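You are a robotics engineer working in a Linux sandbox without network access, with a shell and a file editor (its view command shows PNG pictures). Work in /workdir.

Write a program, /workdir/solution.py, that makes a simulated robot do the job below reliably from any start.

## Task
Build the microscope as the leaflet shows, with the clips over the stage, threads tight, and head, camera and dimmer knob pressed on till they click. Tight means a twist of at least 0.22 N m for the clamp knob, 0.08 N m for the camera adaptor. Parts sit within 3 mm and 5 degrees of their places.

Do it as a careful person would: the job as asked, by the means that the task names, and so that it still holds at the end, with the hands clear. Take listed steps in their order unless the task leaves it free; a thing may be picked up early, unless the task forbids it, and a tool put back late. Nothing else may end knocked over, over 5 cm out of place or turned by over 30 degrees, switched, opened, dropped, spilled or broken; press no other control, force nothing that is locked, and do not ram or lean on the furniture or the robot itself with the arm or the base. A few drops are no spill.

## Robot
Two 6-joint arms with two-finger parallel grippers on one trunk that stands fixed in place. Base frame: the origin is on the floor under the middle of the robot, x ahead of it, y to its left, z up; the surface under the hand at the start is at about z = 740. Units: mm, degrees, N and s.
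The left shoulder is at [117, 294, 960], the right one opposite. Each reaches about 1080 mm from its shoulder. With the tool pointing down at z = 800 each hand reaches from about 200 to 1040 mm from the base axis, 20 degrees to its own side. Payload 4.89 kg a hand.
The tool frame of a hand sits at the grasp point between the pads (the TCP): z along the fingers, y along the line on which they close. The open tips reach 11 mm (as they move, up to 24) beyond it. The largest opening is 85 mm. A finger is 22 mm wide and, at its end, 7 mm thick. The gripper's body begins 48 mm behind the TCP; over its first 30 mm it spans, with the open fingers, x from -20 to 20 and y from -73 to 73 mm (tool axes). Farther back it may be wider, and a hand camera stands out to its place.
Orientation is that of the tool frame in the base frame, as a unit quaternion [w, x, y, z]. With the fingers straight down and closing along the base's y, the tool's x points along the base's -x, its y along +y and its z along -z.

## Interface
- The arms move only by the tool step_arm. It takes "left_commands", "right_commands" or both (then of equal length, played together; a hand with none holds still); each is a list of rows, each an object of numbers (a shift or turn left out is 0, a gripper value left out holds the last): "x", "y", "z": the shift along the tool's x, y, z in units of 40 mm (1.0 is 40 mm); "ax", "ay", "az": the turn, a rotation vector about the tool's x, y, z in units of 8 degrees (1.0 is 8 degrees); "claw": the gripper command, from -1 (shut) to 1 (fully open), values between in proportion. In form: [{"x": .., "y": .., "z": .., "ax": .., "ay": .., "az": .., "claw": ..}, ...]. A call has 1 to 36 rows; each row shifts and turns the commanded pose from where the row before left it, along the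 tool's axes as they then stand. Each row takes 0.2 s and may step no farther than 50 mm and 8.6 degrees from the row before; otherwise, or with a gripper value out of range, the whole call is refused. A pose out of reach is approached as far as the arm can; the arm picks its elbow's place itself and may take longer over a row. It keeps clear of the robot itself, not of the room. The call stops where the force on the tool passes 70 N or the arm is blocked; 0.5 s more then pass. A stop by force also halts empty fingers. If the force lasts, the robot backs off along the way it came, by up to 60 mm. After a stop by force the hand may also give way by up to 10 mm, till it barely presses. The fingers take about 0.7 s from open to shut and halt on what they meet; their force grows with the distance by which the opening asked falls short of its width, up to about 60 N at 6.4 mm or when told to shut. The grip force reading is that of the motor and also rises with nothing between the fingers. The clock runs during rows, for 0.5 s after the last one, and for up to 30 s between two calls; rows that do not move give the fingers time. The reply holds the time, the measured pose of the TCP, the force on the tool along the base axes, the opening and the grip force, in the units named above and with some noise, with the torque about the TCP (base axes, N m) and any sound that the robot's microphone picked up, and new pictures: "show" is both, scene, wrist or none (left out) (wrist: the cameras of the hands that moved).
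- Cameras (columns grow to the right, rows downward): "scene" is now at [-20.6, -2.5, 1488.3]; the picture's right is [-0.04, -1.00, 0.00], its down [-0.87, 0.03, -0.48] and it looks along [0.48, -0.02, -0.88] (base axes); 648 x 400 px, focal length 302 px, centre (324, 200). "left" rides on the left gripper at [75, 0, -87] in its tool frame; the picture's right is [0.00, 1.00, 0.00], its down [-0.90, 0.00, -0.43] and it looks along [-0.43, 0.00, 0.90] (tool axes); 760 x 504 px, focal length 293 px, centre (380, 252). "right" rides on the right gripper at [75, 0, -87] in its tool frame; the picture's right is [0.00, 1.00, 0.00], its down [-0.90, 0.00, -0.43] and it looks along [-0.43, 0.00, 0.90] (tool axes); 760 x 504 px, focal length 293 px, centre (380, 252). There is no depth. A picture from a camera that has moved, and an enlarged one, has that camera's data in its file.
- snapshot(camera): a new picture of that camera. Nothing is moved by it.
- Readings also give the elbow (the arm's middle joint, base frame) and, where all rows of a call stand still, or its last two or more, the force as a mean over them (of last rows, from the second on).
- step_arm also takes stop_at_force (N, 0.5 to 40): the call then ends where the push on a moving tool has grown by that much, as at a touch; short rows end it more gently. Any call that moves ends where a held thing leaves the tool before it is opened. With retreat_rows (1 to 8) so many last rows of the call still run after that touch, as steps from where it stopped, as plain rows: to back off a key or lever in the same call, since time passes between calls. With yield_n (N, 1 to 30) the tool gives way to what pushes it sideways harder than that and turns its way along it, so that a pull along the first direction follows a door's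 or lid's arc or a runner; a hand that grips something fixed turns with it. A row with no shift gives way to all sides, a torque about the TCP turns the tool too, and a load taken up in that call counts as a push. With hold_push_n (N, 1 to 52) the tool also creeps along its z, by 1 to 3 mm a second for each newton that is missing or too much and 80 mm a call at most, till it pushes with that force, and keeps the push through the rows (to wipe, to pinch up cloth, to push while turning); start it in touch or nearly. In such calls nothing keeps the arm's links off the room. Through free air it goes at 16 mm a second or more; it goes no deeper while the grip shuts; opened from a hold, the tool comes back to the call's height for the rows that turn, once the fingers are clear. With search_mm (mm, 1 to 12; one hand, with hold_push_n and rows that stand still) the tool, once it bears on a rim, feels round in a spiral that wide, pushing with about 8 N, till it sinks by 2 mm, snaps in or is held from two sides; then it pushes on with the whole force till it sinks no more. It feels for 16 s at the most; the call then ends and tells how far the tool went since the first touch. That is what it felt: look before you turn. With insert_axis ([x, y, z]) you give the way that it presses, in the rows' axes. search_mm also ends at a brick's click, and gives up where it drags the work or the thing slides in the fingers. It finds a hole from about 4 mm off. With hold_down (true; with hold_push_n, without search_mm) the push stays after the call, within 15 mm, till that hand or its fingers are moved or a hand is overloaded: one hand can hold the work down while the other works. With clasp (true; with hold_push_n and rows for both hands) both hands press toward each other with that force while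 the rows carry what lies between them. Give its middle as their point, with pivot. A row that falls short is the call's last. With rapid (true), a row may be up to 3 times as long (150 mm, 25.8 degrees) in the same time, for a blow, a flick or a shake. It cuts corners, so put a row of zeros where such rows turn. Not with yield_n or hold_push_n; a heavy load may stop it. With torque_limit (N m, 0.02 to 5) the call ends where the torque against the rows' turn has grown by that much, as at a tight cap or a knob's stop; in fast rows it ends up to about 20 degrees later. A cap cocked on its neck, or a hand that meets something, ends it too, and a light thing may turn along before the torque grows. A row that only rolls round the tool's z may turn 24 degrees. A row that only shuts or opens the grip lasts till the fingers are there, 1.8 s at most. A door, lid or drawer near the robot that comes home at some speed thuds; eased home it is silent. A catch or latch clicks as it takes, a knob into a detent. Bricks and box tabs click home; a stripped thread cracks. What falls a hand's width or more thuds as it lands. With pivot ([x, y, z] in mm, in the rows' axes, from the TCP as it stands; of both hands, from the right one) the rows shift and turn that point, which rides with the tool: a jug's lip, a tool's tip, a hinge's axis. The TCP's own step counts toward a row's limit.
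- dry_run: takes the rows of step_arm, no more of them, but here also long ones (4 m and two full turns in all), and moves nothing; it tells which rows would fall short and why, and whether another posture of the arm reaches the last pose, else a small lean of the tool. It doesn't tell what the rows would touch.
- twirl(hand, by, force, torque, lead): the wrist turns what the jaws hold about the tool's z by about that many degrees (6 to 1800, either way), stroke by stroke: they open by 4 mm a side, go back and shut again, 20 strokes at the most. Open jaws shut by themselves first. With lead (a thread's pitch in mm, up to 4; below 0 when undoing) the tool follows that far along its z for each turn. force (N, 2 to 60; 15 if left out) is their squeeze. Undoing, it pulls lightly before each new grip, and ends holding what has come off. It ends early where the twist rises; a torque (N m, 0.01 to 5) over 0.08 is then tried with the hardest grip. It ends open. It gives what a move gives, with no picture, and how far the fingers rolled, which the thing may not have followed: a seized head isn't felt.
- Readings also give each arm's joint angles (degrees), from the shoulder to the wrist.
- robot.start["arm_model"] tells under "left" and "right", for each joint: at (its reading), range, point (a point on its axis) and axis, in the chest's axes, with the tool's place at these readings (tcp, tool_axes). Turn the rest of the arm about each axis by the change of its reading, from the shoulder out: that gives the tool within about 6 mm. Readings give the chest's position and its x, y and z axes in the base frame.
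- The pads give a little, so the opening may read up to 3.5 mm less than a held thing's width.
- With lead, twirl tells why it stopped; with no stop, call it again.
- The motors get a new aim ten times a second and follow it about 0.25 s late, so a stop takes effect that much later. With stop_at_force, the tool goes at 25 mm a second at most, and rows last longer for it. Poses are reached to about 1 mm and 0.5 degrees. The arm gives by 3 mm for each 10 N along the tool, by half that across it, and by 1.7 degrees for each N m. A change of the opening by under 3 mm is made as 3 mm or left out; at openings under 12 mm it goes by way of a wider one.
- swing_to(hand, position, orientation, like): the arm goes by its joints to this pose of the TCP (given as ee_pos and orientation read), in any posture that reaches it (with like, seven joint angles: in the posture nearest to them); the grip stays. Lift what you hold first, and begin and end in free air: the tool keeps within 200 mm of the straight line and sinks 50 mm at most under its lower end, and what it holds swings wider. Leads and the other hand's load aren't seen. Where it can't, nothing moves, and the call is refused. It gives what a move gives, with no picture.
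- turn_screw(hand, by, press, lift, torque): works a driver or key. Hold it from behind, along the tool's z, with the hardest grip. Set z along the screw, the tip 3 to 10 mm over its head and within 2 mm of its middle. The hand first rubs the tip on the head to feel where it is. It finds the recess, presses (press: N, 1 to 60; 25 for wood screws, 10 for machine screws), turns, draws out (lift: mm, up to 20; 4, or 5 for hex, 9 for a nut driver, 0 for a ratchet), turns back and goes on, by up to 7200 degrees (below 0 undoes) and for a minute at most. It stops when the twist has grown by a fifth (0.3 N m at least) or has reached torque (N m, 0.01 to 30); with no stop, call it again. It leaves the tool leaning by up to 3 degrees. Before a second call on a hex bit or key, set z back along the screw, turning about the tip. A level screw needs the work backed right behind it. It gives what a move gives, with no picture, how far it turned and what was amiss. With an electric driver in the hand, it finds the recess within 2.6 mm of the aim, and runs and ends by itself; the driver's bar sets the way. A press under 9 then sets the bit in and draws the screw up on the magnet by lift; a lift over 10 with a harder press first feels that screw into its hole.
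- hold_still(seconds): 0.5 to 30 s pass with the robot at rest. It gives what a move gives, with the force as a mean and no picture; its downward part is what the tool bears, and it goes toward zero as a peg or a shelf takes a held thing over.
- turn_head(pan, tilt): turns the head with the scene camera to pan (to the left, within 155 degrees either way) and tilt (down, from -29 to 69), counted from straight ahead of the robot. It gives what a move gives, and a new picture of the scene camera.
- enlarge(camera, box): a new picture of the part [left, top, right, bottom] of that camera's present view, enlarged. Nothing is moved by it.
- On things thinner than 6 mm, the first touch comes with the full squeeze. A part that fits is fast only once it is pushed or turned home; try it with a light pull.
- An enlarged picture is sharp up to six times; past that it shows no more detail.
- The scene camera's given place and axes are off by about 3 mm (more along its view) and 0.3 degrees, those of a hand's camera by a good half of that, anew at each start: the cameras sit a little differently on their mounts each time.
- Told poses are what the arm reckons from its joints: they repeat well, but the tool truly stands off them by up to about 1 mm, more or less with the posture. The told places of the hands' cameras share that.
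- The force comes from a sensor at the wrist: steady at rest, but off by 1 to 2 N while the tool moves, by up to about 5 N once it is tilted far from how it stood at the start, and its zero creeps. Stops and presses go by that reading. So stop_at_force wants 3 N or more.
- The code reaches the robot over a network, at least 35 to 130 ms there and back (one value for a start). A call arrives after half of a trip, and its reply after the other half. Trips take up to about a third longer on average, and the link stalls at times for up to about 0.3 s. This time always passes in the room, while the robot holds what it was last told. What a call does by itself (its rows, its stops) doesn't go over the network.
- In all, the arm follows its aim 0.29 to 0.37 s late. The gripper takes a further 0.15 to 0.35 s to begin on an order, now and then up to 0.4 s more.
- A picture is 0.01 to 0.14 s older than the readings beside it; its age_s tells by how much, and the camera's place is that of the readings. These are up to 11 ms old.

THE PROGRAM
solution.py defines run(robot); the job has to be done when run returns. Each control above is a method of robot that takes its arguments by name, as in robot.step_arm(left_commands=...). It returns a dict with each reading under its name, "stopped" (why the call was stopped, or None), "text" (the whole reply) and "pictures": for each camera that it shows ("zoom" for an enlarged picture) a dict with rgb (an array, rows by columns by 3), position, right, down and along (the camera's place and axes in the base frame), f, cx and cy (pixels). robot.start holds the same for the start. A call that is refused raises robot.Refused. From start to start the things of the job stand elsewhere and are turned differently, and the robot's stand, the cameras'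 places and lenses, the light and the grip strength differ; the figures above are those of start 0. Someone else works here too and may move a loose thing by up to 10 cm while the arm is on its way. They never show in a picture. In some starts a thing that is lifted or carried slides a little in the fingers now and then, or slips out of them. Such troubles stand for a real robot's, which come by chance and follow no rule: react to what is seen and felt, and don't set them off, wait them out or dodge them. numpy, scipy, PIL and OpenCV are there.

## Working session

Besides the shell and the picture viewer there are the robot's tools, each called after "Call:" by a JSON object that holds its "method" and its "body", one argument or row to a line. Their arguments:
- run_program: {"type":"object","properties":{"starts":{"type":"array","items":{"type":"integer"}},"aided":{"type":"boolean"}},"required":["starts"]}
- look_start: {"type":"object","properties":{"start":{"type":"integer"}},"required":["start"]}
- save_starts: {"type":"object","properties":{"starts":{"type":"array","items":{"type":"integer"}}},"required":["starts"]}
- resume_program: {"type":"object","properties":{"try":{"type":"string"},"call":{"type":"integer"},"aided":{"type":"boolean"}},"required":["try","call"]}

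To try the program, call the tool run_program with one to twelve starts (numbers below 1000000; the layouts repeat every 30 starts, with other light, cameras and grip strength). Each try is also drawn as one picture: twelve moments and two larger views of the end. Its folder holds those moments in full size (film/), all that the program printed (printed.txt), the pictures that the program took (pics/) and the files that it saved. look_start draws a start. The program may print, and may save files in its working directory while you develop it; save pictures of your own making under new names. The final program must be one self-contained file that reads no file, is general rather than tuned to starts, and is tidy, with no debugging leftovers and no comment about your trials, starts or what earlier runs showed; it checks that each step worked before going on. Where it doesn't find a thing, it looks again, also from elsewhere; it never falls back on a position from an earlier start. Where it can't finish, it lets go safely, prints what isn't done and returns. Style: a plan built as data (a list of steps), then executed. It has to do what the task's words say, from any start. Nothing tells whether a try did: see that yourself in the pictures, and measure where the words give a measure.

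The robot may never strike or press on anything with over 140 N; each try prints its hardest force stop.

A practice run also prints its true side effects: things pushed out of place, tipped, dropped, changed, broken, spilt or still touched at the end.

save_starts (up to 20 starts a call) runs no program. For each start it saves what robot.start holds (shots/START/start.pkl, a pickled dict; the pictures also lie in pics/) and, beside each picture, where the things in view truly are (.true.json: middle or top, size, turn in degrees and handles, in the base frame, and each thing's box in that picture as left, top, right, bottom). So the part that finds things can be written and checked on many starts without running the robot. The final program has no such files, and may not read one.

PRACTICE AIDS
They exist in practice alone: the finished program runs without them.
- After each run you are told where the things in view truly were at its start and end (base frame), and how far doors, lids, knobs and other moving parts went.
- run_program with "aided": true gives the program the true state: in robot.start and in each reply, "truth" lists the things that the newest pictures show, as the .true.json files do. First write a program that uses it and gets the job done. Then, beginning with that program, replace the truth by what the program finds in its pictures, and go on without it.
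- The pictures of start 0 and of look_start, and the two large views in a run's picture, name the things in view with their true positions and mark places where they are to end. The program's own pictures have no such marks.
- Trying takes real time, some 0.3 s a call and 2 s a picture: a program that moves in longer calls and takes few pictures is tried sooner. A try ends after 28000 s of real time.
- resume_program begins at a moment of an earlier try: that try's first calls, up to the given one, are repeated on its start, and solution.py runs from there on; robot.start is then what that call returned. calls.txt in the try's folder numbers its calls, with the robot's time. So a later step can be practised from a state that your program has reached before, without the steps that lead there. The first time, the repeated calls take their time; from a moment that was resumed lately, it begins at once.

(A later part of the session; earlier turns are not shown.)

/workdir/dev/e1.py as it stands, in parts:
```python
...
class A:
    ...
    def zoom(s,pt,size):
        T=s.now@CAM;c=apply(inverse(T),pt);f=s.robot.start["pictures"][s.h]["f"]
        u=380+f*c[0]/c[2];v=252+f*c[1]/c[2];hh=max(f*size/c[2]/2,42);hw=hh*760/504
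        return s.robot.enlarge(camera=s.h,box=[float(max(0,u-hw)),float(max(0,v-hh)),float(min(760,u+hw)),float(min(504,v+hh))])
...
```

```bash
cd /workdir && cat src/i_grasp.py src/j_plan.py dev/r_cal.py dev/plantest.py dev/lib.py dev/build.py dev/det.py dev/mkfound.py dev/data.py
```

```text
# ---------------------------------------------------------------------------
# Choosing how to take a part, so that it can also be put where it belongs
# ---------------------------------------------------------------------------

@dataclass(frozen=True)
class Hold:
    """Two opposite upright lines on a part that the pads may close on."""
    width: float
    low: float
    high: float
    across: tuple = tuple(range(0, 180, 15))    # headings of the closing line
    x: float = 0.0
    squeeze: float = 8.0                        # the opening is asked so much under the width
    cost: float = 0.0


HOLDS = {
    "dimmer knob": [Hold(20, 2, 14.3)],
    "stage plate": [Hold(56, 1, 11.3)],
    "stage clip": [Hold(14.4, 26.3, 35.3)],
    "long spacer": [Hold(34, 4, 38, (0, 90))],
    "ring light": [Hold(22, 1, 11, (90,), 52), Hold(34, 2, 26, (90,), COLUMN, cost=3)],
    "short spacer": [Hold(34, 2, 14, (0, 90))],
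    "focus arm": [Hold(28, 2, 18, (90,), 52), Hold(54.4, 2.5, 17.5, (90,), cost=3)],
    "column washer": [Hold(31.8, 0.6, 7.4)],
    "clamp knob": [Hold(33.7, 2, 19.4)],
    "zoom body": [Hold(54, 44, 70.5, (0,))],
    "head": [Hold(40, 12, 38.5, (90,), 15), Hold(74.5, 12, 38.5, (0,), -2.75, cost=1)],
    "camera adaptor": [Hold(28, 2, 23.5)],
    "camera": [Hold(36, 6, 34.6)],
    "eye tube": [Hold(28, 17, 37.4)],
    "eyepiece": [Hold(26, 16, 36)],
    "eye cup": [Hold(35, 8.1, 17.4, squeeze=4.0)],
}
STEEPEST = 62.0     # the most that the fingers may slant from straight down
BACK = 45.0         # how far behind its grasp the hand waits


@dataclass(eq=False)
class Grasp:
    """Tool poses in a part's frame that differ only by the side from which they come."""
    hold: Hold
    slant: float
    poses: np.ndarray
    cost: float


@cache
def grasps_of(shape):
    grasps = []
    for hold in HOLDS[shape.name]:
        line = np.linspace(hold.low, hold.high, 25)
        heights = np.unique(np.linspace(hold.low, hold.high, 7)[1:-1:2].round(1))
        for slant, height, bite in itertools.product(range(-165, 181, 15), heights, (1, 2.5, 4.5, 7.5, 12)):
            T = pointing(0, slant, (0, 0, height)) @ shift(z=bite - tip_reach(hold.width))
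            on_pad = apply(inverse(T), line[:, None] * Z) - (0, 0, tip_reach(hold.width))
            covered = ((np.abs(on_pad[:, 0]) < 10) & (on_pad[:, 2] < -0.7) & (on_pad[:, 2] > -34)).mean()
            covered *= hold.high - hold.low
            if covered >= 3.5:
                poses = np.array([shift(hold.x) @ turn(Z, across + side) @ T
                                  for across in hold.across for side in (-90, 90)])
                grasps.append(Grasp(hold, slant, poses, hold.cost + 36 / min(covered, 16) + 0.03 * covered))
    return grasps


def slant_of(poses):
    return np.degrees(np.arccos(np.clip(-poses[:, 2, 2], -1, 1)))


def slant_cost(slant):
    return slant / 30 + (slant / 45) ** 2


@dataclass
class Move:
    """How an arm is to take a part (grasp: the tool in the part's frame) and where it is to put it."""
    arm: Arm
    hold: Hold
    grasp: np.ndarray
    opening: float
    goal: np.ndarray
    cost: float


class Planner:
    """Finds the cheapest way to take a part and put it at one of some goals."""

    def __init__(self, bench, part, goals, rise):
        self.bench, self.part, self.goals, self.rise = bench, part, np.asarray(goals), rise
        others = bench.others(part)
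        self.floor = [body for body in others if body.shape.materials[0] in (MAT, TABLE)]
        self.things = [*without(others, self.floor), *bench.stand]

    def _self_room(self, grasp, poses):
        """How far the fingers, a little open, stay from the part itself."""
        points = apply(np.linalg.inv(poses), self.part.shape.edges[::2])
        return np.min([body.distance(points).min(1) for body in hand_parts(grasp.hold.width + 3)], 0)

    def _hand_costs(self, stops, opening):
        """What the nearness of things costs at each row of stops (the first is the deepest)."""
        costs = slant_cost(slant_of(stops[0]))
        costs[slant_of(stops[0]) > STEEPEST] = np.inf
        for poses, bodies, least, worth in [(stops[0], self.floor, 1.0, 2.5), (stops[0], self.things, 1.2, 5.0),
                                            *((poses, self.things, 1.2, 2.0) for poses in stops[1:])]:
            live = np.flatnonzero(np.isfinite(costs))
            if len(live):
                room = hand_room(poses[live], opening, bodies, far=12.0)
                costs[live] += np.where(room < least, np.inf, worth / np.maximum(room, 0.5) - worth / 12)
        return costs

    def _arm_costs(self, arm, stops, costs):
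        costs = costs + 0.002 * np.maximum(-arm.sign * stops[0][:, 1, 3] + 100, 0)
        for poses in (stops[0], stops[-1], stops[0] @ shift(z=-BACK - 15)):
            live = np.flatnonzero(np.isfinite(costs))
            if len(live):
                room = arm.elbow_room(poses[live], self.things + self.floor, alone=True)
                costs[live] += np.where(room < 4, np.inf, 6 / np.maximum(room, 1) - 6 / 35)
        return costs

    def _try(self, grasp, arms):
        width = grasp.hold.width
        picks = self.part.T @ grasp.poses
        lifts = [picks, picks @ shift(z=-15), picks @ shift(z=-BACK), shift(z=30) @ picks]
        openings = np.minimum([width + 14, width + 7], WIDEST)
        choices = np.array([self._hand_costs(lifts, opening) for opening in openings]) + [[0], [1.0]]
        pick_costs = choices.min(0) + self._hand_costs(lifts[:1], width) - slant_cost(slant_of(picks))
        live = np.flatnonzero(np.isfinite(pick_costs))
        if len(live):
            pick_costs[live[self._self_room(grasp, grasp.poses[live]) < 0.7]] = np.inf
            live = np.flatnonzero(np.isfinite(pick_costs))
        if not len(live):
            return None
        puts = (self.goals[:, None] @ grasp.poses[live]).reshape(-1, 4, 4)
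        _, firsts, copies = np.unique(puts.reshape(-1, 16).round(3) + 0.0, axis=0, return_index=True, return_inverse=True)
        lowers = [puts[firsts], puts[firsts] @ shift(z=-25), *(shift(z=self.rise * k) @ puts[firsts] for k in (0.5, 1))]
        put_costs = self._hand_costs(lowers, min(width + 7, WIDEST))
        best = None
        for arm in arms:
            costs = (self._arm_costs(arm, lowers, put_costs)[copies.ravel()].reshape(len(self.goals), -1)
                     + self._arm_costs(arm, lifts, pick_costs)[live]) + grasp.cost
            if np.isfinite(costs).any():
                rolls = arm.joints(puts[firsts])[copies.ravel(), 5].reshape(costs.shape) - arm.joints(picks[live])[:, 5]
                costs += np.abs(rolls) / 400 + 0.3 * arm.parked
                goal, k = np.unravel_index(np.argmin(costs), costs.shape)
                if best is None or costs[goal, k] < best.cost:
                    best = Move(arm, grasp.hold, grasp.poses[live[k]], openings[choices[:, live[k]].argmin()],
                                self.goals[goal], costs[goal, k])
        return best

    def best(self, steepest, arms):
        """The best Move whose fingers slant by no more than steepest where the part is put, or None."""
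        options = []
        for grasp in grasps_of(self.part.shape):
            at_pick = slant_of(self.part.T @ grasp.poses).min()
            at_goal = slant_of((self.goals[:, None] @ grasp.poses).reshape(-1, 4, 4)).min()
            if at_pick <= STEEPEST and at_goal <= steepest + 3:
                options.append((grasp.cost + slant_cost(at_pick) + slant_cost(at_goal), grasp))
        best = None
        for bound, grasp in sorted(options, key=lambda option: option[0]):
            if best is not None and bound > best.cost - 0.7:
                break
            move = self._try(grasp, arms)
            if move is not None and (best is None or move.cost < best.cost):
                best = move
        return best


# ---------------------------------------------------------------------------
# The plan: the leaflet's steps, in its order
# ---------------------------------------------------------------------------

@dataclass(eq=False)
class Step:
    name: str
    onto: str               # the earlier step whose part takes this one
    seat: np.ndarray        # its pose in the finished microscope
    depth: float            # how far it goes on or in after the first touch
    part: str = ""
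    press: bool = False     # it has to click
    torque: float = 0.0     # it has to be screwed this tight, N m
    slant: float = 50.0     # how far from upright the fingers may hold it

    def __post_init__(self):
        self.shape = KIT[self.part or self.name]


def make_plan():
    head = DECK + 128
    sides = tuple(zip(("left", "right"), CLIP_HOLES, TUBE_HOLES))
    return [
        Step("dimmer knob", "base", shift(*DIMMER_PIN, DECK), 10, press=True, slant=0),
        Step("stage plate", "base", shift(z=DECK - 3), 3, slant=30),
        *(Step(f"{side} stage clip", "base", shift(*hole, DECK - 14) @ turn(Z, heading(hole) + 180), 14,
               "stage clip", slant=60) for side, hole, _ in sides),
        Step("long spacer", "base", shift(COLUMN, 0, DECK), 120, slant=60),
        Step("ring light", "base", shift(z=DECK + 40), 80),
        Step("short spacer", "base", shift(COLUMN, 0, DECK + 68), 52),
        Step("focus arm", "base", shift(z=DECK + 84), 36),
        Step("column washer", "base", shift(COLUMN, 0, DECK + 120), 20, slant=30),
        Step("clamp knob", "base", shift(COLUMN, 0, DECK + 128), 12, torque=0.22, slant=0),
        Step("zoom body", "focus arm", shift(z=DECK + 64), 29, slant=30),
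        Step("head", "zoom body", shift(z=head), 10, press=True, slant=0),
        Step("camera adaptor", "head", shift(PHOTO_PORT, 0, head + 40.5), 8.5, torque=0.08, slant=0),
        Step("camera", "camera adaptor", shift(PHOTO_PORT, 0, head + 64.5), 10, press=True, slant=0),
        *(Step(f"{side} eye tube", "head", shift(*hole, head + 24.5), 16, "eye tube", slant=20)
          for side, _, hole in sides),
        *(Step(f"{side} eyepiece", f"{side} eye tube", shift(*hole, head + 47.5), 15, "eyepiece", slant=20)
          for side, _, hole in sides),
        *(Step(f"{side} eye cup", f"{side} eyepiece", shift(*hole, head + 74.6), 10, "eye cup", slant=20)
          for side, _, hole in sides),
    ]


PLAN = make_plan()
import pickle,time
def run(robot):
    np.set_printoptions(precision=2,suppress=True,linewidth=170)
    f=open('log.txt','w');V=[]
    _pic=Rig.picture
    def pic(self,*a):
        v=_pic(self,*a);V.append(dict(kind='v',cam=v.camera.name,rgb=v.rgb,told=v.told,f=v.f,centre=v.centre,state={k:x for k,x in self.state.items() if k not in('pictures','text','truth')}));return v
    Rig.picture=pic
    _fm=fit_mounts
    def fm(bodies,views,*a,**k):
        s=_fm(bodies,views,*a,**k);c=views[0].camera
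        print(c.name,len(views),round(s,2),c.mount[:3,3],rotvec(c.mount),*[(b.T[:3,3],rotvec(b.T)) for b in bodies],file=f,flush=True);return s
    globals()['fit_mounts']=fm
    b=Bench(robot);b.find_base();print('base',b.base.T[:3,3],rotvec(b.base.T),b.state['t'],file=f,flush=True)
    b.calibrate();print('cal',b.state['t'],file=f,flush=True)
    names=[n for n in KIT if KIT[n].tips and KIT[n].spacing<=3]+['stage clip','eye tube','eyepiece','eye cup']
    b.take_stock(names);print('stock',b.state['t'],b.furniture[0].T[:3,3]-b.base.T[:3,3],rotvec(b.furniture[0].T),file=f)
    for p in b.loose: print(p.shape.name,p.middle,round(angle(p.T[:3,2],Z)),file=f)
    n0=len(V);close=[]
    for p in b.loose:
        if p.shape.name in('stage clip','eye cup','dimmer knob','camera adaptor'):
            T0=p.T;n=len(V);views=b.look_round(p.middle,2,180,150,part=p);t=time.time();ok=b.recognise(p,views)
            print('close',p.shape.name,ok,p.middle,round(angle(p.T[:3,2],Z)),np.array(p.shape.apart(T0,p.T)),round(time.time()-t,1),b.state['t'],file=f,flush=True);close.append((p.shape.name,T0,p.T,list(range(n,len(V)))))
    b.clear_the_view()
    pickle.dump(dict(views=V,n0=n0,close=close,mounts=[c.mount for c in(b.head,b.arms[0].camera,b.arms[1].camera)],bodies=[(x.shape.name,x.T) for x in b.bodies]),open('log.pkl','wb'))
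exec(open('/workdir/dev/joint.py').read())
for k in map(int,sys.argv[1:]):
    b=Bench(FakeRobot(pickle.load(open(f'/workdir/shots/{k}/start.pkl','rb'))));rig,V,F,B=prepared(k);del V
    b._furnish(F[1].T);b.built['base']=F[3]
    for n,T in pickle.load(open('tmp/found.pkl','rb'))[k]:
        (b.loose if KIT[n].tips else b.furniture).append(righted(Body(KIT[n],T)))
    for p in b.loose: p.T[2,3]-=Ground(b.tops()).float_of(p.shape,p.T[None])[0]*(p.shape.name not in('head',))
    for st in PLAN:
        p=[x for x in b.loose if x.shape is st.shape][0];t=time.time();goal=b.base.T@st.seat
        m=Planner(b,p,st.shape.copies(goal),st.depth+25).best(st.slant,b.arms)
        if m: print(k,st.name,round(angle(p.T[:3,2],Z)),m.arm.side,'cost %.1f open %d'%(m.cost,m.opening-m.hold.width),'slants',slant_of(np.array([p.T@m.grasp,m.goal@m.grasp])).round(),'tip z %.1f'%apply(m.grasp,[0,0,tip_reach(m.hold.width)])[2],'cam',round(heading((m.goal@m.grasp)[:3,0])),'%.1fs'%(time.time()-t))
        else: print(k,st.name,round(angle(p.T[:3,2],Z)),'NONE','%.1fs'%(time.time()-t))
        b.loose.remove(p);p.T=goal;b.built[st.name]=p
import glob,pickle,json,time,sys,os
_src=''.join(open(f).read() for f in sorted(glob.glob('/workdir/src/*.py')))
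open('/workdir/tmp/_all.py','w').write(_src)
exec(compile(_src,'/workdir/tmp/_all.py','exec'))
np.set_printoptions(precision=2,suppress=True,linewidth=170)
def overlay(view,bodies,screens=(),color=(255,0,255),most=900,gamma=.75,im=None):
    if im is None: im=(255*(view.rgb/255.)**gamma).astype('u1')
    tones=view.toned()
    for b in bodies:
        t=Trace(b,view,tones,[s for s in screens if s is not b],1,most)
        if t.count:
            for p in view.project(apply(b.T,t.local))[0]:
                cv2.circle(im,(int(p[0]*16),int(p[1]*16)),14,color,-1,cv2.LINE_AA,4)
    return im
def sheet(ims,out,cols=4,sc=1.0):
    h=max(i.shape[0] for i in ims);w=max(i.shape[1] for i in ims)
    ims=[np.pad(i,((0,h-i.shape[0]),(0,w-i.shape[1]),(0,0))) for i in ims]
    while len(ims)%cols: ims.append(ims[0]*0)
    im=np.vstack([np.hstack(ims[i:i+cols]) for i in range(0,len(ims),cols)])
    if sc!=1: im=cv2.resize(im,None,fx=sc,fy=sc,interpolation=cv2.INTER_AREA)
    cv2.imwrite(out,im[:,:,::-1])
import glob,sys
s=''.join(open(f).read() for f in sorted(glob.glob('/workdir/src/*.py')))
for f in sys.argv[1:]: s+='\n\n'+open(f).read()
open('/workdir/solution.py','w').write(s);compile(s,'solution.py','exec');print(s.count('\n'),'lines')
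exec(open('/workdir/dev/joint.py').read())
WANT={n:1 for n in KIT if KIT[n].spacing<=3 and n not in('base','head rack')}
for n in('stage clip','eye tube','eyepiece','eye cup'): WANT[n]=2
def compare(k,bodies):
    bad=[]
    for t in truth(k):
        c=[b for b in bodies if b.shape.name==t['name']]
        if not c: bad.append((t['name'],'missing'));continue
        b=min(c,key=lambda b:np.linalg.norm(b.middle-t['centre']));d=np.linalg.norm(b.middle-t['centre']);a=angle(b.T[:3,2],Z)
        if d>6 or abs(a-t['tilt'])>15: bad.append((t['name'],round(d),round(a),t['tilt']))
    return sorted(set(bad))
if __name__=='__main__':
    for k in map(int,sys.argv[1:]):
        rig,V,F,B=prepared(k);t=time.time();S=Search(V[1:],F);t1=time.time()-t
        G=S.find([KIT[n] for n,c in WANT.items() for _ in range(c)],F,F[3].T[:3,3]+[50,0,0],450)
        print(k,round(t1),round(time.time()-t),len(G),compare(k,[g.body for g in G]),[(g.body.shape.name,round(g.merit,2)) for g in G if g.merit<.5],flush=True)
        pickle.dump([(g.body.shape.name,g.body.T,g.score,g.merit) for g in G],open(f'/workdir/tmp/det{k}.pkl','wb'))
# detections checked against truth (missing ones searched at the true place) -> tmp/found.pkl
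exec(open('/workdir/dev/det.py').read().split("if __name__")[0])
out={}
for k in STARTS:
    rig,V,F,B=prepared(k);G=[Body(KIT[n],T) for n,T,_,_ in pickle.load(open(f'tmp/det{k}.pkl','rb'))]
    TR=list({tuple(t['centre']):t for t in truth(k)}.values());names={t['name'] for t in TR}
    G=[b for b in G if b.shape.name not in names or any(t['name']==b.shape.name and np.linalg.norm(b.middle-t['centre'])<12 for t in TR)]
    S=Search(V[1:],F)
    for t in TR:
        if not any(t['name']==b.shape.name and np.linalg.norm(b.middle-t['centre'])<12 for b in G):
            S.assume(F+G);g=max((g for r in range(4) for g in S.guesses(KIT[t['name']],np.array(t['centre']),15)),key=lambda g:g.score)
            print(k,t['name'],t['centre'],t['tilt'],g.body.middle,round(angle(g.body.T[:3,2],Z)),round(g.merit,2),round(g.score),round(g.views,1),flush=True);G.append(g.body)
    for i,b in enumerate(G):
        S.assume(F+[o for o in G if o is not b]);G[i]=S.polish(b,6).body
    out[k]=[(b.shape.name,b.T) for b in G]
pickle.dump(out,open('/workdir/tmp/found.pkl','wb'))
exec(open('/workdir/dev/lib.py').read())
STARTS=[0,2,3,5,6,7,8,10,13,14,16,17,19]
class FakeRobot:
    def __init__(s,st): s.start=st
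def load(k):
    O,log=pickle.load(open(f'/workdir/runs/{"007" if k==2 else "008"}_start{k}/log.pkl','rb'))
    rig=Rig(FakeRobot(pickle.load(open(f'/workdir/shots/{k}/start.pkl','rb'))))
    cams={'scene':rig.head,'left':rig.arms[0].camera,'right':rig.arms[1].camera};views=[]
    for l in log:
        rig.state.update(l['state']);T=l['told']
        views.append(View(dict(rgb=l['rgb'],along=T[:3,2],down=T[:3,1],position=T[:3,3],f=l['f'],cx=l['centre'][0]+.5,cy=l['centre'][1]+.5),cams[l['cam']],rig.screens()))
    return rig,O,views
def truth(k):
    T={}
    for f in glob.glob(f'/workdir/shots/{k}/pics/*.true.json'):
        for t in json.load(open(f))['things']: T[(t['name'],tuple(t['centre']))]=t
    return list(T.values())
def ortho(v,O,z,x0,x1,y0,y1,res=1):
    xs,ys=np.meshgrid(np.arange(x1,x0,-res),np.arange(y1,y0,-res),indexing='ij')
    p,d=v.project(np.stack([xs+O[0],ys+O[1],np.full(xs.shape,z)],-1))
    return cv2.remap(v.rgb,p.astype('f4'),None,cv2.INTER_LINEAR)
```

View /workdir/start0/pics/000_scene.png

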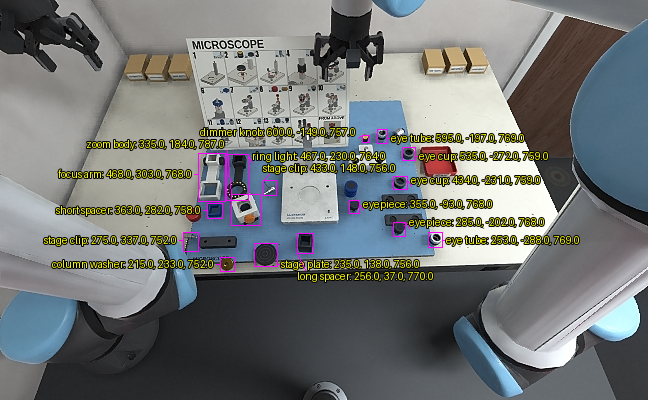

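```bash
cd /workdir && ls tmp pics | head -150; ls runs/003_start0 runs/003_start0/pics runs/002_start1 | head -60; cat dev/joint.py
```

```text
pics:

tmp:
_all.py
a.png
b.png
cal.pkl
det0.pkl
det10.pkl
det13.pkl
det14.pkl
det16.pkl
det17.pkl
det19.pkl
det2.pkl
det3.pkl
det5.pkl
det6.pkl
det7.pkl
det8.pkl
found.pkl
mounts0.pkl
o1
o2
prep.pkl
runs/002_start1:
pics

runs/003_start0:
calls.txt
film
film.png
pics
printed.txt
solution.py

runs/003_start0/pics:
000_left.json
000_left.png
000_right.json
000_right.png
000_scene.json
000_scene.png
002_zoom.json
002_zoom.png
003_zoom.json
003_zoom.png
004_zoom.json
004_zoom.png
005_zoom.json
005_zoom.png
006_zoom.json
006_zoom.png
007_zoom.json
007_zoom.png
008_zoom.json
008_zoom.png
009_zoom.json
009_zoom.png
010_zoom.json
010_zoom.png
011_zoom.json
011_zoom.png
012_zoom.json
012_zoom.png
013_zoom.json
013_zoom.png
014_zoom.json
014_zoom.png
exec(open('/workdir/dev/data.py').read())
def joint(make,P,sets,blurs=(2,1.5,1,.7,.5,.4,.3,.25),sig=2,mounts=True,free=(1e-3,1e-3,1e4,1e8,1e8,1e-3),most=500):
    """sets: [T,views,cams,screens]"""
    P=dict(P);P0=dict(P);keys=list(P);K=len(keys)
    for blur in blurs:
        S=make(**P);D=[cKDTree(make(**{**P,k:P[k]+.1}).edges) for k in keys]
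        HH=np.eye(K)/sig**2;gg=np.array([-(P[k]-P0[k])/sig**2 for k in keys]);per=[];sup=[]
        for st in sets:
            T,views,cams,scr=st;n=K+6+18;H=np.zeros((n,n));g=np.zeros(n);mid=apply(T,S.middle)
            H[K:K+6,K:K+6]+=np.diag(free)
            for c,cam in enumerate(cams):
                firm=slack(*((3,.3) if cam.name=='scene' else (1.8,.18)))*(1 if mounts else 1e6);i=K+6+6*c
                H[i:i+6,i:i+6]+=firm
                if mounts: g[i:i+6]-=firm@np.concatenate([cam.mount[:3,3],np.radians(rotvec(cam.mount))])
            for v in views:
                t=Trace(Body(S,T),v,v.toned(),scr,2*blur+1,most)
                if t.count<10: continue
                miss,bel,pts,nor=t.match(T,blur);sup.append(t.match(T,.2)[1].mean());J=np.zeros((len(miss),n));R=v.T[:3,:3];i=K+6+6*cams.index(v.camera)
                J[:,K:K+6]=np.column_stack([nor,np.cross(pts-mid,nor)]);J[:,i:i+6]=-np.column_stack([nor@R,np.cross(pts-v.eye,nor)@R])
                for j,tree in enumerate(D):
                    d=(tree.data[tree.query(t.local)[1]]-t.local)/.1;d[np.linalg.norm(d,axis=1)>2.5]=0;J[:,j]=((d@T[:3,:3].T)*nor).sum(1)
                w=bel/(bel+.15)/(40*(blur**2+.04));H+=(J.T*w)@J;g+=J.T@(w*miss)
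            A=np.linalg.inv(H[K:,K:]);B=H[:K,K:];HH+=H[:K,:K]-B@A@B.T;gg+=g[:K]-B@A@g[K:];per.append((A,B,g[K:],mid))
        d=np.linalg.solve(HH,gg)
        for st,(A,B,g,mid) in zip(sets,per):
            x=(A@(g-B.T@d)).reshape(-1,6);st[0]=twist(x[0],mid)@st[0]
            for cam,s in zip(st[2],x[1:]): cam.mount=cam.mount@twist(s,np.zeros(3))
        for k,v in zip(keys,d): P[k]+=float(v)
        print(blur,round(float(np.mean(sup)),2),' '.join(f'{k}={v:.2f}' for k,v in P.items()))
    return make(**P),P
BASE={0:(395,25),2:(445,-75),3:(545,-75),5:(495,-25),6:(545,-75),7:(495,-25),8:(395,125),10:(395,75),13:(495,25),14:(545,25),16:(395,-25),17:(495,25),19:(445,25)}
def cams(rig): return [rig.head,rig.arms[0].camera,rig.arms[1].camera]
def bench(k):
    T=shift(*BASE[k],750)
    return [Body(KIT['table'],T@shift(215,0,-10)),Body(KIT['mat'],T@shift(100,0,-10)),Body(KIT['leaflet'],T@shift(179,90)),Body(KIT['base'],T)]
def prepared(k):
    rig,O,V=load(k);m,b=pickle.load(open('/workdir/tmp/prep.pkl','rb'))[k]
    for c,x in zip(cams(rig),m): c.mount=x
    bodies=[Body(KIT[n],T) for n,T in b];T=bodies[0].T
    F=[Body(KIT['table'],T@shift(215,0,-10)),Body(KIT['mat'],T@shift(100,0,-10)),Body(KIT['leaflet'],T@shift(179,90)),bodies[0]]
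    return rig,V,F,bodies[1:]
def crops(V,body,others=(),n=4,size=300,pad=1.5,draw=True):
    out=[]
    for v in V:
        p,d=v.project(body.middle);r=pad*body.shape.radius*v.f/d
        if v.inside(p,.5*r) and not any(s.hides(body.middle[None],v.eye)[0] for s in v.screens):
            s=size/(2*r);w=View.__new__(View);w.__dict__.update(v.__dict__)
            M=np.array([[s,0,size/2-s*p[0]],[0,s,size/2-s*p[1]]]);w.rgb=cv2.warpAffine(v.rgb,M,(size,size),flags=cv2.INTER_CUBIC);w.f=v.f*s;w.centre=M@[*v.centre,1];w.size=np.array([size,size])
            out.append((-r,overlay(w,[body] if draw else [],others,most=250)))
    return [o[1] for o in sorted(out,key=lambda o:o[0])[:n]]
def callog(k,run='009'):
    L=pickle.load(open(f'/workdir/runs/{run}_start{k}/log.pkl','rb'))
    b=Bench(FakeRobot(pickle.load(open(f'/workdir/shots/{k}/start.pkl','rb'))));cs={c.name:c for c in cams(b)};V=[]
    for c,m in zip(cams(b),L['mounts']): c.mount=m
    for l in L['views']:
        b.state.update(l['state']);T=l['told']
        V.append(View(dict(rgb=l['rgb'],along=T[:3,2],down=T[:3,1],position=T[:3,3],f=l['f'],cx=l['centre'][0]+.5,cy=l['centre'][1]+.5),cs[l['cam']],b.screens()))
    for n,T in L['bodies']:
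        x=Body(KIT[n],T)
        if n=='base': b.built['base']=x
        elif KIT[n].tips and KIT[n].spacing<=3: b.loose.append(x)
        else: b.furniture.append(x)
    return b,V,L
```

```bash
cd /workdir && python - <<'E'
import cv2,glob,numpy as np
fs=sorted(glob.glob('runs/003_start0/pics/*zoom.png'))
ims=[cv2.resize(cv2.imread(f),(380,240)) for f in fs]
for i,f in zip(ims,fs): cv2.putText(i,f[-12:-9],(5,20),0,.7,(0,0,255),2)
while len(ims)%4: ims.append(ims[0]*0)
cv2.imwrite('tmp/a.png',np.vstack([np.hstack(ims[i:i+4]) for i in range(0,len(ims),4)]))
print(len(fs))
E
```

```text
13
```

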